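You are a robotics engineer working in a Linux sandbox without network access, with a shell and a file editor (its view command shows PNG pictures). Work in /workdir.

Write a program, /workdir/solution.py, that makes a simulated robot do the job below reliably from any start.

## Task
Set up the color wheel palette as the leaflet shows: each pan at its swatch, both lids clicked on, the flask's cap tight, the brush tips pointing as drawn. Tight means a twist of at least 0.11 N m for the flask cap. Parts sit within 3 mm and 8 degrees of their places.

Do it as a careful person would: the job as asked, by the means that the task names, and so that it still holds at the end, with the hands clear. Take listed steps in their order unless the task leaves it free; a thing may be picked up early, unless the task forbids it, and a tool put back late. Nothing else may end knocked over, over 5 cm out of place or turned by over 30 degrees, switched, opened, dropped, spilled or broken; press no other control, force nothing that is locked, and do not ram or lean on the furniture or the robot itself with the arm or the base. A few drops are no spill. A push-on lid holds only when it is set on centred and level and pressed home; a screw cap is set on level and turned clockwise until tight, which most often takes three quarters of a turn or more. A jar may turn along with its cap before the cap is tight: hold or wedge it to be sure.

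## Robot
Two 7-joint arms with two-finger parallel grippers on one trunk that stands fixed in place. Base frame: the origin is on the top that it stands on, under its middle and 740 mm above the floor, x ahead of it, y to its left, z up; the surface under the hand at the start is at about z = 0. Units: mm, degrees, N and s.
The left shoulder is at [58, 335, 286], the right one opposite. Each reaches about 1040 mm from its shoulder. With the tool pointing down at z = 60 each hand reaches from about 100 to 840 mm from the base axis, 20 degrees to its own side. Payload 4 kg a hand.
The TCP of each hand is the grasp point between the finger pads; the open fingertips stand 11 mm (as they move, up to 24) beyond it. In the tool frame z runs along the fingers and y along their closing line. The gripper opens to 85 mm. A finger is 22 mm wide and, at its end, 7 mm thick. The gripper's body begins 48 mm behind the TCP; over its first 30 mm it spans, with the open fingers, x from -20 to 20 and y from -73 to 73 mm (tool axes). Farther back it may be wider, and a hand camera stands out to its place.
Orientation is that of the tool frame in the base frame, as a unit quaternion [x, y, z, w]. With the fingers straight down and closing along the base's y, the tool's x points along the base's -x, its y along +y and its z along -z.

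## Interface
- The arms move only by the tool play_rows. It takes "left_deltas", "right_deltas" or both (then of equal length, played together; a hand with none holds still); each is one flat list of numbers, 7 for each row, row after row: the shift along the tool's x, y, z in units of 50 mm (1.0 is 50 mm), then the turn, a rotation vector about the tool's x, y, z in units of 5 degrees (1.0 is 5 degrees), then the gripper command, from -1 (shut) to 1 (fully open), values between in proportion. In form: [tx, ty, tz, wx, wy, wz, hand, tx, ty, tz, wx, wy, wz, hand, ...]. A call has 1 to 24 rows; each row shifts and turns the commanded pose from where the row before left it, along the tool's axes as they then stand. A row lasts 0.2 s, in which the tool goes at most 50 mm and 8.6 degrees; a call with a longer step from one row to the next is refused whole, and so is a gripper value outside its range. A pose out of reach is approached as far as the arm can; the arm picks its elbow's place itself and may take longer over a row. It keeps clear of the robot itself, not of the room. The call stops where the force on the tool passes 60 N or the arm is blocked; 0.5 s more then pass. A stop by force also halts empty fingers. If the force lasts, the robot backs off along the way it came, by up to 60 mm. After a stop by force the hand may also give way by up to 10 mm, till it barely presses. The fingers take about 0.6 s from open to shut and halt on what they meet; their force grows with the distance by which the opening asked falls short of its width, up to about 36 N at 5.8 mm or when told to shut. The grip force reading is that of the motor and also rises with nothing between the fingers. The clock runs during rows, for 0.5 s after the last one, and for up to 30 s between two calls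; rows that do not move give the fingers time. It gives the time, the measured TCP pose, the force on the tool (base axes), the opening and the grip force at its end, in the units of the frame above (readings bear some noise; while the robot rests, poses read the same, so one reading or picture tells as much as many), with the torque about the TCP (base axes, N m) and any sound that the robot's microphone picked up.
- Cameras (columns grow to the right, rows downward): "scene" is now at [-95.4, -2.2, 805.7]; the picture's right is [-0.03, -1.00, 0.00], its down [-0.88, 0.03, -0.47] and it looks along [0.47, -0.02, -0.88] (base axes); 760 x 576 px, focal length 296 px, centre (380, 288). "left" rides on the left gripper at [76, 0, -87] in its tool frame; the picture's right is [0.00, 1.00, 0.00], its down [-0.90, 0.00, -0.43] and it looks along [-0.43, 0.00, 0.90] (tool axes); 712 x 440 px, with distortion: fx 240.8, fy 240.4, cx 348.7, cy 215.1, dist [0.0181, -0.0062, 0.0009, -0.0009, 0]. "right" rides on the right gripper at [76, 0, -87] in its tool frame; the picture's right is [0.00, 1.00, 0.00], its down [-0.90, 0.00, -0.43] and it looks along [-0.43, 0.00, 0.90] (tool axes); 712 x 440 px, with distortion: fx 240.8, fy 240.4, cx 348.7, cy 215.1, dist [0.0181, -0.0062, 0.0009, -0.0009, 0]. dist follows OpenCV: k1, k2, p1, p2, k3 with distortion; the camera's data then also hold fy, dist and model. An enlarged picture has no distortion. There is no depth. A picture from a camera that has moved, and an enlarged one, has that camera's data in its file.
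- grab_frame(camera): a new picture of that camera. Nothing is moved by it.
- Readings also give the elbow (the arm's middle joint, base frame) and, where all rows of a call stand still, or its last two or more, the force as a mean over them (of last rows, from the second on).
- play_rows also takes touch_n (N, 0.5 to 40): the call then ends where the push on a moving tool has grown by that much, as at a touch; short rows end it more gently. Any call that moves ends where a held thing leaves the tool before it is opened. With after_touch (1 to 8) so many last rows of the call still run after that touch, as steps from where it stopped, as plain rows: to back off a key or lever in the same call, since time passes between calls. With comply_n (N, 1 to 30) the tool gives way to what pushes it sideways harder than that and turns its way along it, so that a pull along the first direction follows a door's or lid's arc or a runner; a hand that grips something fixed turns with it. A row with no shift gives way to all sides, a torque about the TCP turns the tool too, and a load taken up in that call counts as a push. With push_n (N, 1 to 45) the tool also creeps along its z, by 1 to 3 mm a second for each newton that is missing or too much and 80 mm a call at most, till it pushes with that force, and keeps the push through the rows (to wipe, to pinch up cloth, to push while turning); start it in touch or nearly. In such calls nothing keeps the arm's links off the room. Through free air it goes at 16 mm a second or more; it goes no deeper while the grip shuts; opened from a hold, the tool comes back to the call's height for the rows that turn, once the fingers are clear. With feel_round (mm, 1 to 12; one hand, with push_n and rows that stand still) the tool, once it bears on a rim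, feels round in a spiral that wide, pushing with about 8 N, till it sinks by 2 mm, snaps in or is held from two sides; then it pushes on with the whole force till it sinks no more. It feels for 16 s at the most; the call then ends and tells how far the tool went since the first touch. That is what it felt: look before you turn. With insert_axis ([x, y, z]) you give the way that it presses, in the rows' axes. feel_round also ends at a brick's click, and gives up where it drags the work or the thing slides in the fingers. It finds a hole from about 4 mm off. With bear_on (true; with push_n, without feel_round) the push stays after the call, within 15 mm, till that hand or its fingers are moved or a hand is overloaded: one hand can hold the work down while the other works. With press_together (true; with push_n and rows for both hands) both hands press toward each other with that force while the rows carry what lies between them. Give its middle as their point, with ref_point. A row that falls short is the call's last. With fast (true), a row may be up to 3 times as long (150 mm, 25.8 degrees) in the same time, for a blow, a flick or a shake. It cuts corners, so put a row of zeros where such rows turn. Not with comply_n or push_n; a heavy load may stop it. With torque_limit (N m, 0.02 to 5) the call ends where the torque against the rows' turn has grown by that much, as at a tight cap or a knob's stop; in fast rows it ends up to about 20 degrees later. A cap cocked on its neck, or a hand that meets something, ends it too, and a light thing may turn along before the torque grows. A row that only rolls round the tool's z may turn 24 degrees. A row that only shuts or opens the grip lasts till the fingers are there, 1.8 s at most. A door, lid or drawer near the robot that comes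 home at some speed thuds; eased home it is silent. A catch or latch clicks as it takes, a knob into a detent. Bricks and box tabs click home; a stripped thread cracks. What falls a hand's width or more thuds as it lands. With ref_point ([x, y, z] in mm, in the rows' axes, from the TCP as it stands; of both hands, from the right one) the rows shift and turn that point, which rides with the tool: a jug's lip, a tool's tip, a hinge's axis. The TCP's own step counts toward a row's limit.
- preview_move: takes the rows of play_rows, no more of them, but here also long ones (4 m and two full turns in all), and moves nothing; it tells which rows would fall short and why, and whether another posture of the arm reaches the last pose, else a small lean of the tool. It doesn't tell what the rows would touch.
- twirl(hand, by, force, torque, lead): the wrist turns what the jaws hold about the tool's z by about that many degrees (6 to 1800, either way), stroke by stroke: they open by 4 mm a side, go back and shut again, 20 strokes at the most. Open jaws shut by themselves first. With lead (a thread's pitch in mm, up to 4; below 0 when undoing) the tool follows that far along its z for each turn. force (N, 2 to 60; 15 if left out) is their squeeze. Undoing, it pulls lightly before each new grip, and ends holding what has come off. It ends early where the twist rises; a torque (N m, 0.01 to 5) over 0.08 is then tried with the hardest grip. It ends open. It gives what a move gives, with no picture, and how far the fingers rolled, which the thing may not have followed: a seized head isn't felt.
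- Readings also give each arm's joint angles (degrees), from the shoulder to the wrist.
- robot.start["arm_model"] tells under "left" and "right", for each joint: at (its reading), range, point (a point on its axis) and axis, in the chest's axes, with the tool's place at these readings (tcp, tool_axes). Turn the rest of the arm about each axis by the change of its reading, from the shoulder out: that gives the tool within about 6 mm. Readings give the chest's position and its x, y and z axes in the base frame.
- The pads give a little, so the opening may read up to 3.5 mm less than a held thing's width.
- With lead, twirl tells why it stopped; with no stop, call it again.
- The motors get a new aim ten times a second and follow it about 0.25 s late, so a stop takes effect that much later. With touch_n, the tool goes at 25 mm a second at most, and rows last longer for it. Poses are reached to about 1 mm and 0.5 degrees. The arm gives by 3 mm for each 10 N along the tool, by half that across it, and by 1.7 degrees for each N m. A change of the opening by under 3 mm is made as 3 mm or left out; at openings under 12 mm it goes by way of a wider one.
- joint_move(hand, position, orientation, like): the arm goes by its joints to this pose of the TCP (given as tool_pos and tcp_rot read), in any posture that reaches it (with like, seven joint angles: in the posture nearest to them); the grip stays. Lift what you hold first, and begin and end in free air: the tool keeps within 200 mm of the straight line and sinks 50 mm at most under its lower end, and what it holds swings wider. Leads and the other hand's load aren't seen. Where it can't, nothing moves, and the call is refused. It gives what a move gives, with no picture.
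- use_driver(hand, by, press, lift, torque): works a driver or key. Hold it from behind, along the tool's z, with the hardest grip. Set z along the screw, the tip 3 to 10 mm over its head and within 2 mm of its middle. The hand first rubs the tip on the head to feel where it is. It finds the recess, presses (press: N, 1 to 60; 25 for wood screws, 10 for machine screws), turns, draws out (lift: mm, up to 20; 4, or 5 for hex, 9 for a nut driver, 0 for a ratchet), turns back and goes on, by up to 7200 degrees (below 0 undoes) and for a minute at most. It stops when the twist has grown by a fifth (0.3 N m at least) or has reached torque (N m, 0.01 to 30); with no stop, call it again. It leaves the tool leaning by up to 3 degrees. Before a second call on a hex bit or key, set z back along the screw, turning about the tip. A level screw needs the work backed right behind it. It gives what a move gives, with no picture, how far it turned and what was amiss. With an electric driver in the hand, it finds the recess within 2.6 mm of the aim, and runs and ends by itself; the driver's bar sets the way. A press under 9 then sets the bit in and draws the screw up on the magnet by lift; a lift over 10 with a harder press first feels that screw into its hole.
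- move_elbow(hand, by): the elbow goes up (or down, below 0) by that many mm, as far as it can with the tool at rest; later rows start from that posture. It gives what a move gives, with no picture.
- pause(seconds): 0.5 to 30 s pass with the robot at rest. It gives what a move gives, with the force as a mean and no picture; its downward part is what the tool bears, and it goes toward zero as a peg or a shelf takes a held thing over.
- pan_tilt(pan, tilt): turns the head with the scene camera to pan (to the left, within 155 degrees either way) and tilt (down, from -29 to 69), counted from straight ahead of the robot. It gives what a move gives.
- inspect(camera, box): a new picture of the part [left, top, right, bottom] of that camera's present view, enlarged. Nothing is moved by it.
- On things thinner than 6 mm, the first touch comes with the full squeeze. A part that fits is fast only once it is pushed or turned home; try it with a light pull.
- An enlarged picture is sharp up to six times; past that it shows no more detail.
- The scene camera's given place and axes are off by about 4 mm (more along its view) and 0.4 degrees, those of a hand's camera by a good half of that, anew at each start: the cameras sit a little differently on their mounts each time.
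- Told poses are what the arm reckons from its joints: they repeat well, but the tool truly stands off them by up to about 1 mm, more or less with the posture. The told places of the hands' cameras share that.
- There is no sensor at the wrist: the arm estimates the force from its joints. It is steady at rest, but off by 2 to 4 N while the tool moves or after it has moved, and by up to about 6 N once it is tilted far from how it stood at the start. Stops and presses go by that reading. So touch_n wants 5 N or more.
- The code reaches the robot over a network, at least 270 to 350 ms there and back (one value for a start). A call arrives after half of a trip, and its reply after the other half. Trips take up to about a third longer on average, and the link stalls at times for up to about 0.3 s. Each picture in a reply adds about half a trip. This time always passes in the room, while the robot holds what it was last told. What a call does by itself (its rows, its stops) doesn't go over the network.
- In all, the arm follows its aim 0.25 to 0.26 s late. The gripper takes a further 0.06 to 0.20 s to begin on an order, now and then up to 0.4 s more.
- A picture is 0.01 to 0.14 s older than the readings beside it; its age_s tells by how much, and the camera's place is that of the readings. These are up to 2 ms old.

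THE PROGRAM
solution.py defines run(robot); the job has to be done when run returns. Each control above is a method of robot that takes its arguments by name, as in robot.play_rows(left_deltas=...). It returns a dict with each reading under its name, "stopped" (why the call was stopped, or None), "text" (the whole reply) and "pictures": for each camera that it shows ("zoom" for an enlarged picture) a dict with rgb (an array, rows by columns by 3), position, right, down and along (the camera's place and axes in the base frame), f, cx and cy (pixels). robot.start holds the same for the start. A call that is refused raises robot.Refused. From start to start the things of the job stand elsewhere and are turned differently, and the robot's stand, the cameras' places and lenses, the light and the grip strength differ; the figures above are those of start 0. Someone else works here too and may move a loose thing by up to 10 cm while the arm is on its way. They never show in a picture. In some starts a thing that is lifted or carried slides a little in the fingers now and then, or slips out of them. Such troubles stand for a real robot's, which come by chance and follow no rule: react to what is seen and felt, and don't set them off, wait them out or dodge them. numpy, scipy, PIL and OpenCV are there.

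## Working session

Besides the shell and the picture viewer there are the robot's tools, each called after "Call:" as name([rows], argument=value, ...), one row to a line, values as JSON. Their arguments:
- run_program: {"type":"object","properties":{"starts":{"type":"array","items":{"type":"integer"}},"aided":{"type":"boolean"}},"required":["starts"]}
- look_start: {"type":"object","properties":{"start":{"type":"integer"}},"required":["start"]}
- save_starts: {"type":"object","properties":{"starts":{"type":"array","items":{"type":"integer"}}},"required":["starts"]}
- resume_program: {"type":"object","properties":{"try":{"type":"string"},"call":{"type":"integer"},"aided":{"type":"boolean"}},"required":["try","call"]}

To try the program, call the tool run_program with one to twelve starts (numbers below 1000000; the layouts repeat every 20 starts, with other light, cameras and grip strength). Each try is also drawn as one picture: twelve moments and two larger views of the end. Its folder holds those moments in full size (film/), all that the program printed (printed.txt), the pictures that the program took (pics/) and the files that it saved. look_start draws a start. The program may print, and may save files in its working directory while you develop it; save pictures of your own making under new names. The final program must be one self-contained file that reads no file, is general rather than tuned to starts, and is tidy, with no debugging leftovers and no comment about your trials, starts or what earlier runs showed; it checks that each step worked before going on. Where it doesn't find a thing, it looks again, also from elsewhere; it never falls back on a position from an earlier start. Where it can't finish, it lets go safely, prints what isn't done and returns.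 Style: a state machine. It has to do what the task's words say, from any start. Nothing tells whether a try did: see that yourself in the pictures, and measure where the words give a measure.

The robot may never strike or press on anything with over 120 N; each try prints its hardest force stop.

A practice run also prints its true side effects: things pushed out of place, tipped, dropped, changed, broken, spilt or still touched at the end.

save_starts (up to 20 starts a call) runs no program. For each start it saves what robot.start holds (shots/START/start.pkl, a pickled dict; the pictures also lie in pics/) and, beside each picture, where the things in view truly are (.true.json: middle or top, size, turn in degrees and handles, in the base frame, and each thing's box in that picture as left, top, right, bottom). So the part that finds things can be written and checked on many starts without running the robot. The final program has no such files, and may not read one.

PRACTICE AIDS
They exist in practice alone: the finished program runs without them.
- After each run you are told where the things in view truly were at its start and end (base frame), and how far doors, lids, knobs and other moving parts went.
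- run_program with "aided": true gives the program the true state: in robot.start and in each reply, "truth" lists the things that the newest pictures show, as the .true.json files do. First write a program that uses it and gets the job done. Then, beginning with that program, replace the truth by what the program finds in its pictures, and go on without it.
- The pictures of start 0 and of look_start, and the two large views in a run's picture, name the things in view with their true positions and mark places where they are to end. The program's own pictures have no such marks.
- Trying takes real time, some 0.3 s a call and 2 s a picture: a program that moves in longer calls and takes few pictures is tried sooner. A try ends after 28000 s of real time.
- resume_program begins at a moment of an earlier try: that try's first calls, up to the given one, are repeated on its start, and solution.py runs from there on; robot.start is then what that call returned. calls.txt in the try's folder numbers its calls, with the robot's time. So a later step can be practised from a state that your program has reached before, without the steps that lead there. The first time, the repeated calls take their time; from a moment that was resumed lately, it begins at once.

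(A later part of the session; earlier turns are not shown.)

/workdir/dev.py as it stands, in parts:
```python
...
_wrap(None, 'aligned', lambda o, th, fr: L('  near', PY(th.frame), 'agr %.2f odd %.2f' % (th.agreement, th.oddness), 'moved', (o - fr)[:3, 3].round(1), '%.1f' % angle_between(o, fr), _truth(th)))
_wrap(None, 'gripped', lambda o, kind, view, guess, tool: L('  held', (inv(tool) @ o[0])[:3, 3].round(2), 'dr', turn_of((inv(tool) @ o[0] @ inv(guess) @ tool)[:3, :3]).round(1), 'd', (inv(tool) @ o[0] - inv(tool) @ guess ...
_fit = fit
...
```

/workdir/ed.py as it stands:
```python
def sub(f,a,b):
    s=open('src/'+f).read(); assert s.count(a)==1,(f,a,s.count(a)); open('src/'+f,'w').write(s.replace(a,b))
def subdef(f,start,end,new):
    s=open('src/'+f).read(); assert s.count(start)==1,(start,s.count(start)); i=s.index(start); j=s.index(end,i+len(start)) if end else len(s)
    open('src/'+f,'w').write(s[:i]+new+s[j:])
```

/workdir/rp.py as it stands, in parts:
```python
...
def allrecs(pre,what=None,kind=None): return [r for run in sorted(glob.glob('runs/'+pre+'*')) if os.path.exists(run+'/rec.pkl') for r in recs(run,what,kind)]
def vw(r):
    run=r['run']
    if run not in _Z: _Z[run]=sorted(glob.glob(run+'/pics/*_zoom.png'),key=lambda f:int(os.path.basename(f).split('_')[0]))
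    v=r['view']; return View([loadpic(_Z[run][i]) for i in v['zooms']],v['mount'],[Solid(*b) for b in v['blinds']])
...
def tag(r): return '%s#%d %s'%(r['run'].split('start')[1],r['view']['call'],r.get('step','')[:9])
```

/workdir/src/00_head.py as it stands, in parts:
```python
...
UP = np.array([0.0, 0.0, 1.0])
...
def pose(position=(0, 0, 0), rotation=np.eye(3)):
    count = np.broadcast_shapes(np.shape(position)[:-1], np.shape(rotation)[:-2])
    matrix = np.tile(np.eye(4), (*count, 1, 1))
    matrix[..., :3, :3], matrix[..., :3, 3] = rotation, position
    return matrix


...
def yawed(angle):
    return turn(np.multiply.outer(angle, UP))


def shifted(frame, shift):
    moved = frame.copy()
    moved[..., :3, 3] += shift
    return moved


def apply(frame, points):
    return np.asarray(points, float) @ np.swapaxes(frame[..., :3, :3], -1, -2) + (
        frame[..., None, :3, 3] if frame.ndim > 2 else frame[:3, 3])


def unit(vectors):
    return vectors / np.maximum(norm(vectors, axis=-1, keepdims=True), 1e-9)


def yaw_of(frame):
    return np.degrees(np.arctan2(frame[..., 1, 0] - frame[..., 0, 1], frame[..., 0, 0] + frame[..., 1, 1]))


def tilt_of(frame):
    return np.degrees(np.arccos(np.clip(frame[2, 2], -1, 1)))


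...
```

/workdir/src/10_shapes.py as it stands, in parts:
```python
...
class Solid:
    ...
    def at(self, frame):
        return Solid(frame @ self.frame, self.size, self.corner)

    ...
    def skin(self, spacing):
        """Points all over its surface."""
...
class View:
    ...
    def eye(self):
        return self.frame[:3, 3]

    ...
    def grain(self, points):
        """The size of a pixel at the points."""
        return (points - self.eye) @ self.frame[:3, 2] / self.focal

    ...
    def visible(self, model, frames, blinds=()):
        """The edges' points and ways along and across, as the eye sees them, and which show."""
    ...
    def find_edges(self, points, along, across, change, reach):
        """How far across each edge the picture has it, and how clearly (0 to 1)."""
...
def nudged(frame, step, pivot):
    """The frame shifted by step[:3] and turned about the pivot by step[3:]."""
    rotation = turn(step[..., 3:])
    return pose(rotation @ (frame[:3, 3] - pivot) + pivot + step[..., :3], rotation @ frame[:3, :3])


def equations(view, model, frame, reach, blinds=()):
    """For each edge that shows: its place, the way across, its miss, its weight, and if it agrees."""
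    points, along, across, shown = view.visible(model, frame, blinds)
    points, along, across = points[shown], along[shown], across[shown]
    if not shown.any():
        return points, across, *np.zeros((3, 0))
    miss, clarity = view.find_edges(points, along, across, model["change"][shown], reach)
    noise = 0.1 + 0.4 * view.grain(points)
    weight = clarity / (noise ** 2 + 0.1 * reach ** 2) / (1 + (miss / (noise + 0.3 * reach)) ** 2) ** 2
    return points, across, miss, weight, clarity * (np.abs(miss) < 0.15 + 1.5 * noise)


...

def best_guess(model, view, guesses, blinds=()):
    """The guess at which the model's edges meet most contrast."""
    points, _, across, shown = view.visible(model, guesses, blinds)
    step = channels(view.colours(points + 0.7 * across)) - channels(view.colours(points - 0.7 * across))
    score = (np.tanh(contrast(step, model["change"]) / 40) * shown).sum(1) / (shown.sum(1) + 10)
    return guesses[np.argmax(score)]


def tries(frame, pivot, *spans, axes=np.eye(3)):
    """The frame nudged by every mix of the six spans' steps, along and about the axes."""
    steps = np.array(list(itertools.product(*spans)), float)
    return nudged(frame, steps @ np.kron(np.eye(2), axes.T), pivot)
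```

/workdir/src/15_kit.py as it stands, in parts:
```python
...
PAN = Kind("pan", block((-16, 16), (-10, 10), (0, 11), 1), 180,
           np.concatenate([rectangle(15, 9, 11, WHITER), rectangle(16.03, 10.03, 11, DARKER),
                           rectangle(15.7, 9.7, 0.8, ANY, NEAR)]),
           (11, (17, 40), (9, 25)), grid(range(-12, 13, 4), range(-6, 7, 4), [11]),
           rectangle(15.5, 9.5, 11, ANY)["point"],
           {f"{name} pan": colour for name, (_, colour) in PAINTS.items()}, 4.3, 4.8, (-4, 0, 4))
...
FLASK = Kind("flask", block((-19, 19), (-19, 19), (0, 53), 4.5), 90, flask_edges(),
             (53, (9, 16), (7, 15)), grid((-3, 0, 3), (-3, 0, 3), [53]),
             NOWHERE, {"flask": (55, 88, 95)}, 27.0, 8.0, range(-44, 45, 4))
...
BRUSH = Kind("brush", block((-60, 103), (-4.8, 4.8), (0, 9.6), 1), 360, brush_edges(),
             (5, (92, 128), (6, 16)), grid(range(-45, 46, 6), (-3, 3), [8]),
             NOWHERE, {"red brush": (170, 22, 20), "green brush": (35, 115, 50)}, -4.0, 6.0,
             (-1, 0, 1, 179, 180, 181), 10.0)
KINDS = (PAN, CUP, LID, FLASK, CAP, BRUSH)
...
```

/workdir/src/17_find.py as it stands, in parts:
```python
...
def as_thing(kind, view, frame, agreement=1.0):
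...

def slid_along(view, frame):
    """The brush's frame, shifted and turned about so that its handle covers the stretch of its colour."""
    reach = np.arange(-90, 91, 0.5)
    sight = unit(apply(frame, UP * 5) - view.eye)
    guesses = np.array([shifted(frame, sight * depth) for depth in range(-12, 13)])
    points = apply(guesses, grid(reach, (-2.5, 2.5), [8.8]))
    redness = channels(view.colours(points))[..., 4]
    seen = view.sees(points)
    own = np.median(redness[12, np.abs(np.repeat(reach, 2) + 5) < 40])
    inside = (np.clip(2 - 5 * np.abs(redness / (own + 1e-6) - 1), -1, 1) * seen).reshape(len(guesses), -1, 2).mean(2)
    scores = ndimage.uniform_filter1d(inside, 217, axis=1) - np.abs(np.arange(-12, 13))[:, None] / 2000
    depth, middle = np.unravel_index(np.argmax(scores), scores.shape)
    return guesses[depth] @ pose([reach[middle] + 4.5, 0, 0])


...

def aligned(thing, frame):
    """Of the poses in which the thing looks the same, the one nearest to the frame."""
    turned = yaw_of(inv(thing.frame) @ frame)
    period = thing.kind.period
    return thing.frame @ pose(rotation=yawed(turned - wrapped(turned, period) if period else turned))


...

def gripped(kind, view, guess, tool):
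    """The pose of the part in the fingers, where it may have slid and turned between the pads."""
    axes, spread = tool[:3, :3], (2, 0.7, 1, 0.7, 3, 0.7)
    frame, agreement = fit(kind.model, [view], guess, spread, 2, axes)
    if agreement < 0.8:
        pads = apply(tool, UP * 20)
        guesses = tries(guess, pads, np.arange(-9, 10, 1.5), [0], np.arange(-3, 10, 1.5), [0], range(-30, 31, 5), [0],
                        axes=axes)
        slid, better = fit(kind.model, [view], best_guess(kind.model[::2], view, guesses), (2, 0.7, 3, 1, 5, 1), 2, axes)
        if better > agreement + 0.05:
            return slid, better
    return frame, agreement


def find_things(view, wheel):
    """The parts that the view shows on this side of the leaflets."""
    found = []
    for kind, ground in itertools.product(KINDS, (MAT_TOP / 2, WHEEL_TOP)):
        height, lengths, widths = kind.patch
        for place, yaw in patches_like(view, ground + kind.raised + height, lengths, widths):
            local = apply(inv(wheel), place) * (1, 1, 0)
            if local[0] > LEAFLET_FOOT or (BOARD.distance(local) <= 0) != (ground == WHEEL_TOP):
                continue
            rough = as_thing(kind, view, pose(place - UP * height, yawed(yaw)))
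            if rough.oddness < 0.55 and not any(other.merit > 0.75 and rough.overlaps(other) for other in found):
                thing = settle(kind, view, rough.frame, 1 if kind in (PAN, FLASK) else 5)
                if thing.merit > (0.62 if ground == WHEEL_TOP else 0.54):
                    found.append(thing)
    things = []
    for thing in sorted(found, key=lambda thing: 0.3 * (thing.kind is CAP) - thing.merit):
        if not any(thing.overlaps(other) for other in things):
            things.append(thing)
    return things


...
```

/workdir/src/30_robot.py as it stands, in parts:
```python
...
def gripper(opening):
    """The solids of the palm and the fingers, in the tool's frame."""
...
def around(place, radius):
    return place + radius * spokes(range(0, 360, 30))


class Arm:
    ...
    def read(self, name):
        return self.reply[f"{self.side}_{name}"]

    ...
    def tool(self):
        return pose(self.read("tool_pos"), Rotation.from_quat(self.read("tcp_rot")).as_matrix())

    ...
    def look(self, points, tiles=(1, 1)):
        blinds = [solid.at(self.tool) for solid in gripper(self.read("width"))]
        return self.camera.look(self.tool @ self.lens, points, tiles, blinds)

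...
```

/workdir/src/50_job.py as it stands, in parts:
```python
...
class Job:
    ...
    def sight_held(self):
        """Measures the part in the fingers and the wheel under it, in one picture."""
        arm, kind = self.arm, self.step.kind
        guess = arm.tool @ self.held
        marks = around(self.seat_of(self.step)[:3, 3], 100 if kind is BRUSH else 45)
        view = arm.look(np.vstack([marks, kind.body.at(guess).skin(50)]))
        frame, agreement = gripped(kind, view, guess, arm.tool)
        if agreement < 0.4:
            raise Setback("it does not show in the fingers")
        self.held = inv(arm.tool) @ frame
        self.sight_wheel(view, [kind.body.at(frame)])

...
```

```bash
cd /workdir; cat > e.py <<'E'
from ed import *
subdef('10_shapes.py','def equations(','def best_guess','''def equations(view, model, frame, reach, blinds):
    """For each edge that shows: its place, the way across, its miss, its weight, and if it agrees."""
    points, along, across, shown = view.visible(model, frame, blinds)
    points, along, across = points[shown], along[shown], across[shown]
    if not shown.any():
        return points, across, *np.zeros((3, 0))
    miss, clarity = view.find_edges(points, along, across, model["change"][shown], reach)
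    noise = 0.1 + 0.4 * view.grain(points)
    weight = clarity / (noise ** 2 + 0.1 * reach ** 2) / (1 + (miss / (noise + 0.3 * reach)) ** 2) ** 2
    return points, across, miss, weight, clarity * (np.abs(miss) < 0.15 + 1.5 * noise)


def fit(model, view, guess, spread, reach=2.5, axes=np.eye(3), blinds=()):
    """The pose that lays the model's edges on the picture's, and the share of edges that agree.

    spread: how far the guess may be off along and about the given axes.
    """
    frame, total = guess, np.zeros(6)
    basis = np.kron(np.eye(2), axes)
    stiffness = basis @ np.diag(1 / np.square(spread)) @ basis.T
    middle = model["point"].mean(0)
    for span in np.geomspace(reach, 0.5, 7):
        points, across, miss, weight, agree = equations(view, model, frame, span, blinds)
        if len(points) < 12:
            return guess, 0.0
        pivot = apply(frame, middle)
        effect = np.hstack([across, np.radians(np.cross(points - pivot, across))])
        weighted = effect.T * weight / 3
        step = np.linalg.solve(weighted @ effect + stiffness, weighted @ miss - stiffness @ total)
        frame, total = nudged(frame, step, pivot), total + step
    return frame, agree.mean()


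''')
for f in ('17_find.py','50_job.py'):
    s=open('src/'+f).read().replace('[view]','view'); open('src/'+f,'w').write(s)
subdef('17_find.py','def slid_along','def aligned','''def by_its_ends(view, frame, turns):
    """A brush's frame slid along the line in which it shows, to where its handle's ends are seen."""
    middle = apply(frame, [-5, 0, 4.8])
    across = unit(np.cross(middle - view.eye, frame[:3, 0]))
    axes = np.column_stack([frame[:3, 0], across, np.cross(frame[:3, 0], across)])
    guesses = [tries(nudged(frame, np.append(np.zeros(3), frame[:3, 2] * angle), middle), middle,
                     np.arange(-14, 14, 0.7), [0], (0, -2, 2, -4, 4, -7, 7), [0], [0], [0], axes=axes)
               for angle in turns]
    return best_guess(BRUSH.model[np.abs(BRUSH.model["point"][:, 0] + 1) > 50], view, np.concatenate(guesses))


def settle(kind, view, near, scope=1):
    """The part that lies within scope of the pose near, level or leaning."""
    few = kind.model[::1 if kind is BRUSH else 1 + len(kind.model) // 110]
    place, steps = apply(near, UP * kind.patch[0]), range(-scope, scope + 1)
    flat = pose(place - UP * kind.patch[0], yawed(yaw_of(near)))
    axes = flat[:3, :3]

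    def fitted(guess, leeway):
        spread = (3, 3, 5, 0.1 if kind is BRUSH else leeway, leeway, 6)
        result = fit(kind.model, view, guess, spread, 1.5, axes)
        return fit(kind.model, view, by_its_ends(view, result[0], (0, 180)), spread, 1, axes) if kind is BRUSH else result

    frame, agreement = fitted(best_guess(few, view, tries(flat, place, steps, steps, [0], [0], [0], kind.yaws,
                                                          axes=axes)), 0.2)
    if 0.15 < agreement < 0.95:
        start = shifted(frame, place - apply(frame, UP * kind.patch[0])) if agreement < 0.5 else frame
        pitches, rolls = range(-28, 29, 7), [0] if kind is BRUSH else range(-28, 29, 7)
        guesses = tries(start, apply(start, UP * kind.patch[0]), (-1, 0, 1), (-1, 0, 1), [0], rolls, pitches,
                        (-8, 0, 8) if kind in (PAN, FLASK) else [0], axes=axes)
        least = agreement + 0.05
        for guess in (near, best_guess(few, view, guesses)):
            leaning, better = fitted(guess, 8)
            if better > max(least, agreement):
                frame, agreement = leaning, better
    return as_thing(kind, view, frame, agreement)


''')
sub('15_kit.py','(-1, 0, 1, 179, 180, 181), 10.0','(-2, -1, 0, 1, 2), 10.0')
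subdef('17_find.py','def gripped','def find_things','''def gripped(kind, view, guess, tool, width):
    """The pose of the part in the fingers, where it may have slid and turned between the pads."""
    x, y, _ = apply(inv(tool) @ guess, kind.model["point"]).T
    model, axes = kind.model[(x > 13) | (np.abs(y - np.mean(y)) < width / 2 - 0.6)], tool[:3, :3]
    frame, agreement = fit(model, view, guess, (2, 1, 0.7, 0.7, 3, 0.7), 2, axes)
    if agreement < 0.9:
        guesses = tries(guess, apply(tool, UP * 20), np.arange(-9, 9.1, 1), [0], np.arange(-3, 9.1, 1.5), [0],
                        np.arange(-6, 6.1) * (2 if kind is BRUSH else 5), [0], axes=axes)
        slid, better = fit(model, view, best_guess(model[::1 + len(model) // 100], view, guesses),
                           (2, 1, 3, 1, 5, 1), 1.5, axes)
        if better > agreement + 0.07:
            return slid, better
    return frame, agreement


''')
sub('30_robot.py','for solid in gripper(self.read("width"))]','for solid in gripper(self.read("width") + 2)]')
sub('50_job.py','gripped(kind, view, guess, arm.tool)','gripped(kind, view, guess, arm.tool, self.plan.width)')
sub('50_job.py','''kind.body.at(guess).skin(50)]))''','''around(apply(guess, UP * kind.patch[0]), max(kind.body.size[:2]) / 2 + 8)]))''')
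s=open('dev.py').read().replace('lambda o, kind, view, guess, tool:','lambda o, kind, view, guess, tool, width:'); open('dev.py','w').write(s)
E
python e.py; cat > q1.py <<'E'
from rp import *
# brush: all near/sits/held views against the truth
def truth_origin(r):
    t=[t for t in r['view']['truth'] if 'brush' in t['name'] and t['name'].split()[0]==r['step'].split()[0]]
    return t[0] if t else None
for r in allrecs('013',None,'brush'):
    v=vw(r); t=truth_origin(r)
    if r['what']=='held':
        v.blinds=[]; f,a=gripped(BRUSH,v,r['guess'],r['tool'],9.6)
    else:
        th=settle(BRUSH,v,r['guess'] if r['what']=='near' else r['seat'],3); f,a=th.frame,th.agreement
    e=lambda f:(apply(f,[t['size'][2]/2-60,0,4.8])-t['centre']-[0,0,.6]).round(1) if t else None
    print(tag(r),r['what'],'old',e(r['out'][0]),'%.2f'%r['out'][1],'new',e(f),'%.2f tilt %.1f'%(a,tilt_of(f)))
E
python q1.py
```

```text
1#569 green bru near old None 0.80 new None 1.00 tilt 0.0
1#575 green bru held old None 0.96 new None 0.80 tilt 9.6
1#578 green bru held old None 0.99 new None 1.00 tilt 0.4
1#582 green bru sits old None 0.97 new None 0.95 tilt 0.0
1#588 red brush near old [-0.1 -1.2 -1.2] 0.98 new [ 0.  -0.5  0.1] 1.00 tilt 0.0
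1#594 red brush held old [ 0.4  0.  -1.6] 1.00 new [ 0.5  0.  -1.2] 1.00 tilt 1.1
1#597 red brush held old [ 0.3 -0.7 -1.9] 1.00 new [ 0.4 -0.7 -1.5] 1.00 tilt 0.6
1#601 red brush sits old [ 0.8 -0.8 -2.3] 0.93 new [ 0.2 -0.7 -0.1] 0.99 tilt 0.0
1#612 red brush near old [ 0.2 -0.8 -0.8] 0.92 new [ 0.2 -0.8 -0.2] 0.99 tilt 0.0
1#618 red brush held old [ 0.2 -0.1 -0.7] 0.89 new [ 0.3 -0.1 -0.3] 1.00 tilt 0.7
1#621 red brush held old [-0.3 -0.9 -1.5] 0.90 new [-0.1 -0.8 -1.2] 1.00 tilt 0.4
1#625 red brush sits old [-0.2 -1.1 -0.9] 0.95 new [-0.3 -1.  -0.3] 0.99 tilt 0.0
2#654 green bru near old None 0.81 new None 0.95 tilt 0.0
2#660 green bru held old None 0.71 new None 0.65 tilt 8.4
2#663 green bru held old None 0.83 new None 0.96 tilt 3.2
2#667 green bru sits old None 0.85 new None 0.92 tilt 4.7
2#704 red brush near old [ 0.6  1.8 -6. ] 0.97 new [ 0.6 -0.7 -0.6] 1.00 tilt 0.1
2#710 red brush held old [-2.3 -0.3 -7.5] 0.89 new [-1.6 -0.4 -7.3] 0.64 tilt 0.3
2#713 red brush held old [-2.7 -0.6 -6.8] 0.79 new [-2.2 -0.2 -6.6] 0.90 tilt 0.2
2#717 red brush sits old [-0.3  0.6 -0.8] 0.92 new [ 0.4  0.7 -0.7] 0.94 tilt 0.1
2#728 red brush near old [-43.7  -0.1  -2.8] 0.72 new [ 0.1  0.3 -0.6] 0.96 tilt 0.1
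2#740 red brush near old [-0.1 -0.1 -2.7] 0.81 new [-0.2 -0.2  0.2] 0.98 tilt 0.0
2#751 red brush near old [-0.4 -0.  -0.8] 0.91 new [-0.5 -0.  -0.2] 0.97 tilt 0.1
2#757 red brush held old [ 0.3  0.2 -1.3] 1.00 new [ 0.3  0.2 -0.8] 0.97 tilt 0.6
2#760 red brush held old [ 0.9 -0.1 -1.2] 1.00 new [ 1.  -0.1 -0.9] 1.00 tilt 0.5
2#764 red brush sits old [ 0.1 -0.7 -0.9] 0.89 new [-0.  -0.5 -0.4] 0.95 tilt 0.0
3#641 green bru near old None 0.81 new None 0.98 tilt 0.0
3#652 green bru near old None 0.82 new None 0.99 tilt 0.0
3#658 green bru held old None 1.00 new None 0.94 tilt 7.8
3#661 green bru held old None 0.84 new None 0.95 tilt 1.0
3#665 green bru sits old None 0.93 new None 0.92 tilt 0.0
3#671 red brush near old [ 0.8  0.3 -1.1] 1.00 new [0.9 0.9 0.1] 1.00 tilt 0.0
3#677 red brush held old [ 0.1  1.1 -1.1] 0.96 new [ 0.1  1.1 -0.6] 1.00 tilt 1.0
3#680 red brush held old [ 0.5  0.4 -2. ] 0.96 new [ 0.5  0.4 -1.7] 1.00 tilt 0.5
3#684 red brush sits old [ 0.3  0.2 -0.9] 0.90 new [ 0.1  0.1 -0.3] 0.98 tilt 0.0
4#466 green bru near old None 0.85 new None 0.96 tilt 0.0
4#472 green bru held old None 0.85 new None 0.77 tilt 7.6
4#475 green bru held old None 0.94 new None 0.78 tilt 7.8
4#479 green bru sits old None 0.90 new None 0.97 tilt 0.0
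4#485 red brush near old [ 0.2 -6.3 -5. ] 0.87 new [ 0.4 -0.5  0.6] 1.00 tilt 0.0
4#491 red brush held old [ 5.9 -1.3 -4.3] 0.91 new [ -0.6  -1.2 -13.7] 0.83 tilt 9.3
4#494 red brush held old [ 7.5 -1.  -4.5] 0.85 new [-0.  -0.9 -9. ] 0.81 tilt 8.1
4#498 red brush sits old [ 8.9 -0.9 -5.5] 1.00 new [ 0.8 -0.8  0. ] 0.98 tilt 0.0
4#510 red brush near old [ 0.6  0.1 -0.5] 0.96 new [0.2 0.1 0.6] 0.98 tilt 0.0
4#516 red brush held old [ 0.9 -0.  -1.1] 1.00 new [ 0.7 -0.  -0.6] 1.00 tilt 0.7
4#519 red brush held old [ 1.1 -0.3 -0.4] 0.97 new [ 1.  -0.2  0.1] 1.00 tilt 0.6
4#523 red brush sits old [ 0.5 -0.2 -0.3] 0.89 new [ 0.2 -0.   0.7] 0.98 tilt 0.0
5#604 green bru near old [ 0.6 42.5 -6.1] 0.76 new [ 0.6 -0.  -0. ] 0.95 tilt 0.0
5#615 green bru near old [ 0.7 -0.9 -3.5] 0.99 new [ 0.8  0.  -0.2] 0.97 tilt 0.0
5#626 green bru near old [ 0.4 -1.  -3. ] 1.00 new [0.5 0.3 0.1] 0.95 tilt 0.0
5#632 green bru held old None 0.94 new None 1.00 tilt 0.7
5#635 green bru held old None 1.00 new None 1.00 tilt 0.2
5#639 green bru sits old None 0.99 new None 0.96 tilt 0.0
5#645 red brush near old [ 0.5 -0.3 -0.8] 0.98 new [0.6 0.3 0.4] 1.00 tilt 0.0
5#651 red brush held old [-0.2  0.2 -0.5] 1.00 new [-0.2  0.2 -0.1] 0.99 tilt 0.9
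5#654 red brush held old [ 0.1  0.  -0.4] 0.98 new [ 0.1 -0.  -0.1] 1.00 tilt 0.5
5#658 red brush sits old [-0.3  0.2 -0.9] 0.91 new [-0.5  0.1 -0.1] 0.98 tilt 0.0
7#994 green bru near old [-0.6  1.  -0.6] 1.00 new [-0.5  1.1  0.1] 1.00 tilt 0.0
7#1000 green bru held old [-0.9  0.8 -0.6] 0.86 new [-0.6  1.3 -0.4] 0.96 tilt 0.9
7#1003 green bru held old [-0.9  0.9 -1.3] 1.00 new [-0.7  0.8 -1.1] 1.00 tilt 0.2
7#1007 green bru sits old [-0.7  0.8 -0.6] 1.00 new [-0.6  0.9 -0.3] 0.96 tilt 0.0
7#1013 red brush near old [-0.6  0.3 -1. ] 1.00 new [-0.4  1.   0.3] 1.00 tilt 0.0
7#1019 red brush held old [-0.8  0.4 -1.2] 1.00 new [-0.8  0.4 -0.7] 1.00 tilt 1.3
7#1022 red brush held old [-0.9  1.1 -1.2] 0.91 new [-0.8  1.3 -0.9] 1.00 tilt 0.6
7#1026 red brush sits old [-0.6  0.6 -0.8] 0.91 new [-0.9  0.7  0. ] 0.98 tilt 0.0
```

```bash
cd /workdir; ls; wc -l src/*.py; cat mk.sh; cat src/00_head.py src/10_shapes.py
```

```text
c1.py
col.pkl
d0.txt
d1.py
d1.txt
d2.py
d3.py
d4.py
dd.py
dev.py
dv.py
e.py
e1.py
e2.py
e3.py
e4.py
e5.py
e6.py
ed.py
g1.py
g2.py
g3.py
g4.py
k1.py
lib0.py
lib1.py
m1.py
m2.py
m3.py
mk.sh
off0.pkl
p1.py
pics
q1.py
q2.py
rec0.pkl
rec1.pkl
rp.py
runs
shots
solution.py
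src
start0
t1.py
tile.py
v
x1.py
   89 src/00_head.py
  239 src/10_shapes.py
  132 src/15_kit.py
  223 src/17_find.py
   73 src/20_chain.py
  194 src/30_robot.py
  109 src/40_plan.py
  418 src/50_job.py
 1477 total
#!/bin/sh
# mk.sh [dev|extra files]: builds solution.py
cd /workdir; cat src/*.py "$@" > solution.py; python -m pyflakes solution.py 2>/dev/null; python -c "import solution"
"""Sets up the color wheel palette as its leaflet shows.

Lengths are in mm, angles in degrees, forces in N. A pose is a 4 x 4 matrix.
A part's frame has its origin in the middle of its foot, z up, x along its length.
"""
import functools
import itertools
from dataclasses import dataclass
from enum import Enum, auto

import cv2
import numpy as np
from numpy.linalg import inv, norm
from scipy import ndimage
from scipy.optimize import least_squares, linear_sum_assignment
from scipy.spatial.transform import Rotation

UP = np.array([0.0, 0.0, 1.0])


# ------------------------------------------------------------------ poses

def pose(position=(0, 0, 0), rotation=np.eye(3)):
    count = np.broadcast_shapes(np.shape(position)[:-1], np.shape(rotation)[:-2])
    matrix = np.tile(np.eye(4), (*count, 1, 1))
    matrix[..., :3, :3], matrix[..., :3, 3] = rotation, position
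    return matrix


def turn(vector):
    return Rotation.from_rotvec(vector, degrees=True).as_matrix()


def turn_of(rotation):
    return Rotation.from_matrix(rotation).as_rotvec(degrees=True)


def yawed(angle):
    return turn(np.multiply.outer(angle, UP))


def shifted(frame, shift):
    moved = frame.copy()
    moved[..., :3, 3] += shift
    return moved


def apply(frame, points):
    return np.asarray(points, float) @ np.swapaxes(frame[..., :3, :3], -1, -2) + (
        frame[..., None, :3, 3] if frame.ndim > 2 else frame[:3, 3])


def unit(vectors):
    return vectors / np.maximum(norm(vectors, axis=-1, keepdims=True), 1e-9)


def yaw_of(frame):
    return np.degrees(np.arctan2(frame[..., 1, 0] - frame[..., 0, 1], frame[..., 0, 0] + frame[..., 1, 1]))


def tilt_of(frame):
    return np.degrees(np.arccos(np.clip(frame[2, 2], -1, 1)))


def wrapped(angle, period=360.0):
    return (angle + period / 2) % period - period / 2


def angle_between(first, second):
    cosine = ((first[..., :3, :3] * second[..., :3, :3]).sum((-1, -2)) - 1) / 2
    return np.degrees(np.arccos(np.clip(cosine, -1, 1)))


def tool_down(yaw, lean=0.0):
    """Fingers down; at yaw 0 the camera is on the robot's side, and a lean raises it."""
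    return yawed(yaw) @ turn([0, 180 + lean, 0])


def level(frame):
    return pose(frame[:3, 3], yawed(yaw_of(frame)))


def between(start, end, share, spin=0.0):
    """The pose at a share of the straight way from start to end, turning about the vertical by about spin."""
    share = np.asarray(share, float)
    spin = spin + wrapped(yaw_of(end @ inv(start)) - spin)
    rest = turn_of(inv(start)[..., :3, :3] @ yawed(-spin) @ end[..., :3, :3])
    return pose(start[..., :3, 3] + share[..., None] * (end - start)[..., :3, 3],
                yawed(share * spin) @ start[..., :3, :3] @ turn(share[..., None] * rest))


# ------------------------------------------------------------------ shapes

@dataclass
class Solid:
    """A block with rounded upright corners, standing on the origin of its frame."""
    frame: np.ndarray
    size: tuple
    corner: float = 0.0

    def at(self, frame):
        return Solid(frame @ self.frame, self.size, self.corner)

    def local(self, points):
        return apply(inv(self.frame), points) - UP * self.size[2] / 2

    def distance(self, points):
        beyond = np.abs(self.local(points)) - np.array(self.size) / 2
        across = norm(np.maximum(beyond[..., :2] + self.corner, 0), axis=-1) - self.corner
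        return np.maximum(across, beyond[..., 2])

    def hides(self, eye, points):
        start, half = self.local(eye), np.array(self.size) / 2 + 0.4
        way = self.local(points) - start + 1e-9
        first, second = (-half - start) / way, (half - start) / way
        enters, leaves = np.minimum(first, second).max(-1), np.maximum(first, second).min(-1)
        return (enters < leaves) & (enters > 0) & (enters < 1)

    def skin(self, spacing):
        """Points all over its surface."""
        lines = [np.linspace(-side / 2, side / 2, int(side / spacing) + 2) for side in self.size]
        points = np.array(list(itertools.product(*lines)))
        points = points[(np.abs(points) >= np.array(self.size) / 2).any(1)]
        core = np.array(self.size[:2]) / 2 - self.corner
        inner = np.clip(points[:, :2], -core, core)
        rest = points[:, :2] - inner
        points[:, :2] = inner + unit(rest) * np.abs(rest).max(1, keepdims=True)
        return apply(self.frame, points + UP * self.size[2] / 2)


def block(xs, ys, zs, corner=0.0):
    size = tuple(abs(high - low) for low, high in (xs, ys, zs))
    return Solid(pose([np.mean(xs), np.mean(ys), min(zs)]), size, corner)


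def post(x, y, radius, zs):
    return block((x - radius, x + radius), (y - radius, y + radius), zs, radius)


# An edge shows while the cosine between its outward way and the way to the eye lies in its window.
ALWAYS, NEAR, FAR, CONTOUR = (-1, 1), (0.15, 1), (-1, -0.02), (-0.131, 0.131)
# Outward across an edge the picture gets whiter or darker, changes between red and green, or changes in any way.
WHITER, DARKER, HUE, ANY = 1, -1, 2, 0
EDGE = np.dtype([("point", float, 3), ("along", float, 3), ("out", float, 3),
                 ("change", float), ("window", float, 2)])


def edges(points, along, out, change, window=ALWAYS):
    made = np.zeros(len(points), EDGE)
    made["point"], made["along"], made["out"] = points, along, out
    made["change"], made["window"] = change, window
    return made


def moved(model, frame):
    made = model.copy()
    made["point"] = apply(frame, model["point"])
    made["along"], made["out"] = (model[name] @ frame[:3, :3].T for name in ("along", "out"))
    return made


def spokes(angles):
    angles = np.radians(angles)
    return np.column_stack([np.cos(angles), np.sin(angles), 0 * angles])


def circle(radius, z, *look, angles=range(0, 360, 9)):
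    out = spokes(angles)
    return edges(out * radius + UP * z, np.cross(UP, out), out, *look)


def rectangle(half_x, half_y, z, *look, corner=2.0, spacing=2.5):
    sides = []
    for out, (away, half) in zip(spokes([0, 90, 180, 270]), [(half_x, half_y), (half_y, half_x)] * 2):
        along = np.cross(UP, out)
        steps = np.linspace(corner - half, half - corner, int(2 * half / spacing))
        sides.append(edges(out * away + steps[:, None] * along + UP * z, along, out, *look))
    return np.concatenate(sides)


def barrel(radius, zs, angles=range(0, 360, 15), change=ANY, flare=0.0):
    """The lines in which an upright cylinder, or a cone that flares by so much, ends for the eye."""
    out = spokes(angles)
    return np.concatenate([edges(out * (radius + flare * (z - zs[0])) + UP * z, unit(UP + flare * out),
                                 unit(out - flare * UP), change, CONTOUR) for z in zs])


# ------------------------------------------------------------------ pictures

class View:
    """A picture without distortion, its camera's pose, and the solids that block its sight."""

    def __init__(self, tiles, mount=np.eye(4), blinds=()):
        first = tiles[0]
        axes = Rotation.from_matrix(np.transpose([first["right"], first["down"], first["along"]]))
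        self.told = pose(first["position"], axes.as_matrix())
        self.frame, self.blinds, self.focal = self.told @ mount, list(blinds), first["f"]
        spans = np.array([(np.array([[0, 0], tile["rgb"].shape[1::-1]]) - (tile["cx"], tile["cy"]))
                          * self.focal / tile["f"] for tile in tiles])
        self.centre = -spans[:, 0].min(0) - 0.5
        self.size = np.round(spans[:, 1].max(0) - spans[:, 0].min(0)).astype(int)
        self.rgb = np.zeros((self.size[1], self.size[0], 3), np.uint8)
        for tile in tiles:
            scale = self.focal / tile["f"]
            offset = self.centre - scale * (np.array([tile["cx"], tile["cy"]]) - 0.5)
            cv2.warpAffine(np.ascontiguousarray(tile["rgb"]), np.column_stack([np.eye(2) * scale, offset]),
                           self.size.tolist(), self.rgb, borderMode=cv2.BORDER_TRANSPARENT)

    @property
    def eye(self):
        return self.frame[:3, 3]

    def project(self, points):
        local = (points - self.eye) @ self.frame[:3, :3]
        return local[..., :2] / np.maximum(local[..., 2:], 1) * self.focal + self.centre

    def onto(self, pixels, z):
        """Where the pixels' rays meet the level z."""
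        flat = (np.asarray(pixels) - self.centre) / self.focal
        rays = np.concatenate([flat, np.ones_like(flat[..., :1])], -1) @ self.frame[:3, :3].T
        return self.eye + rays * (z - self.eye[2]) / np.minimum(rays[..., 2:], -0.1)

    def grain(self, points):
        """The size of a pixel at the points."""
        return (points - self.eye) @ self.frame[:3, 2] / self.focal

    def sees(self, points, blinds=()):
        pixels = self.project(points)
        seen = ((pixels > 6) & (pixels < self.size - 7)).all(-1)
        for solid in [*self.blinds, *blinds]:
            seen &= ~solid.hides(self.eye, points)
        return seen

    def colours(self, points):
        pixels = self.project(points).reshape(-1, 2).astype(np.float32)
        padded = np.resize(pixels, (len(pixels) // 1024 + 1, 1024, 2))
        found = cv2.remap(self.rgb, padded, None, cv2.INTER_LINEAR, borderMode=cv2.BORDER_REPLICATE)
        return found.reshape(-1, 3)[:len(pixels)].reshape(points.shape).astype(np.float32)

    def visible(self, model, frames, blinds=()):
        """The edges' points and ways along and across, as the eye sees them, and which show."""
        points = apply(frames, model["point"])
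        along, out = (model[name] @ np.swapaxes(frames[..., :3, :3], -1, -2) for name in ("along", "out"))
        across = unit(np.cross(self.eye - points, along))
        facing = (np.cross(along, across) * out).sum(-1)
        shown = (facing >= model["window"][:, 0]) & (facing <= model["window"][:, 1])
        shown[shown] = self.sees(points[shown], blinds)
        return points, along, across * np.sign((across * out).sum(-1, keepdims=True)), shown

    def find_edges(self, points, along, across, change, reach):
        """How far across each edge the picture has it, and how clearly (0 to 1)."""
        step = max(0.5 * np.median(self.grain(points)), reach / 14)
        offsets = step * np.arange(-int(reach / step) - 4, int(reach / step) + 5)
        profile = self.colours(points[:, None, None] + offsets[:, None, None] * across[:, None, None]
                               + np.linspace(-0.8, 0.8, 5)[:, None] * along[:, None, None]).mean(2)
        slope = 4 * ndimage.gaussian_filter1d(channels(profile), 1.3, axis=1, order=1)
        clarity = np.tanh(contrast(slope, change[:, None]) / 80)
        peaks = (clarity[:, 1:-1] > clarity[:, :-2]) & (clarity[:, 1:-1] >= clarity[:, 2:])
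        nearness = np.exp(-0.7 * (offsets[1:-1] / (reach + step)) ** 2) * (abs(offsets[1:-1]) < reach + step)
        best = np.argmax(peaks * np.sqrt(np.maximum(clarity[:, 1:-1], 0)) * nearness, axis=1)
        before, peak, after = (np.arctanh(0.999 * clarity[np.arange(len(best)), best + k]) for k in range(3))
        fine = np.clip(0.5 * (before - after) / np.minimum(before - 2 * peak + after, -1e-6), -1, 1)
        return offsets[best + 1] + step * fine, np.clip(8 * peak - 0.3, 0, 1) * (best > 0)


def channels(colours):
    """Red, green and blue with their whiteness and redness."""
    red, green = colours[..., :1], colours[..., 1:2]
    return np.concatenate([colours, colours.min(-1, keepdims=True), 150 * (red - green) / (red + green + 20)], -1)


def contrast(step, change):
    """How much of a step in the channels is of the wanted sort."""
    return np.select([change == ANY, change == HUE], [norm(step[..., :3], axis=-1) / 1.5, abs(step[..., 4])],
                     change * step[..., 3])


def nudged(frame, step, pivot):
    """The frame shifted by step[:3] and turned about the pivot by step[3:]."""
    rotation = turn(step[..., 3:])
    return pose(rotation @ (frame[:3, 3] - pivot) + pivot + step[..., :3], rotation @ frame[:3, :3])


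def equations(view, model, frame, reach, blinds):
    """For each edge that shows: its place, the way across, its miss, its weight, and if it agrees."""
    points, along, across, shown = view.visible(model, frame, blinds)
    points, along, across = points[shown], along[shown], across[shown]
    if not shown.any():
        return points, across, *np.zeros((3, 0))
    miss, clarity = view.find_edges(points, along, across, model["change"][shown], reach)
    noise = 0.1 + 0.4 * view.grain(points)
    weight = clarity / (noise ** 2 + 0.1 * reach ** 2) / (1 + (miss / (noise + 0.3 * reach)) ** 2) ** 2
    return points, across, miss, weight, clarity * (np.abs(miss) < 0.15 + 1.5 * noise)


def fit(model, view, guess, spread, reach=2.5, axes=np.eye(3), blinds=()):
    """The pose that lays the model's edges on the picture's, and the share of edges that agree.

    spread: how far the guess may be off along and about the given axes.
    """
    frame, total = guess, np.zeros(6)
    basis = np.kron(np.eye(2), axes)
    stiffness = basis @ np.diag(1 / np.square(spread)) @ basis.T
    middle = model["point"].mean(0)
    for span in np.geomspace(reach, 0.5, 7):
        points, across, miss, weight, agree = equations(view, model, frame, span, blinds)
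        if len(points) < 12:
            return guess, 0.0
        pivot = apply(frame, middle)
        effect = np.hstack([across, np.radians(np.cross(points - pivot, across))])
        weighted = effect.T * weight / 3
        step = np.linalg.solve(weighted @ effect + stiffness, weighted @ miss - stiffness @ total)
        frame, total = nudged(frame, step, pivot), total + step
    return frame, agree.mean()


def best_guess(model, view, guesses, blinds=()):
    """The guess at which the model's edges meet most contrast."""
    points, _, across, shown = view.visible(model, guesses, blinds)
    step = channels(view.colours(points + 0.7 * across)) - channels(view.colours(points - 0.7 * across))
    score = (np.tanh(contrast(step, model["change"]) / 40) * shown).sum(1) / (shown.sum(1) + 10)
    return guesses[np.argmax(score)]


def tries(frame, pivot, *spans, axes=np.eye(3)):
    """The frame nudged by every mix of the six spans' steps, along and about the axes."""
    steps = np.array(list(itertools.product(*spans)), float)
    return nudged(frame, steps @ np.kron(np.eye(2), axes.T), pivot)
```

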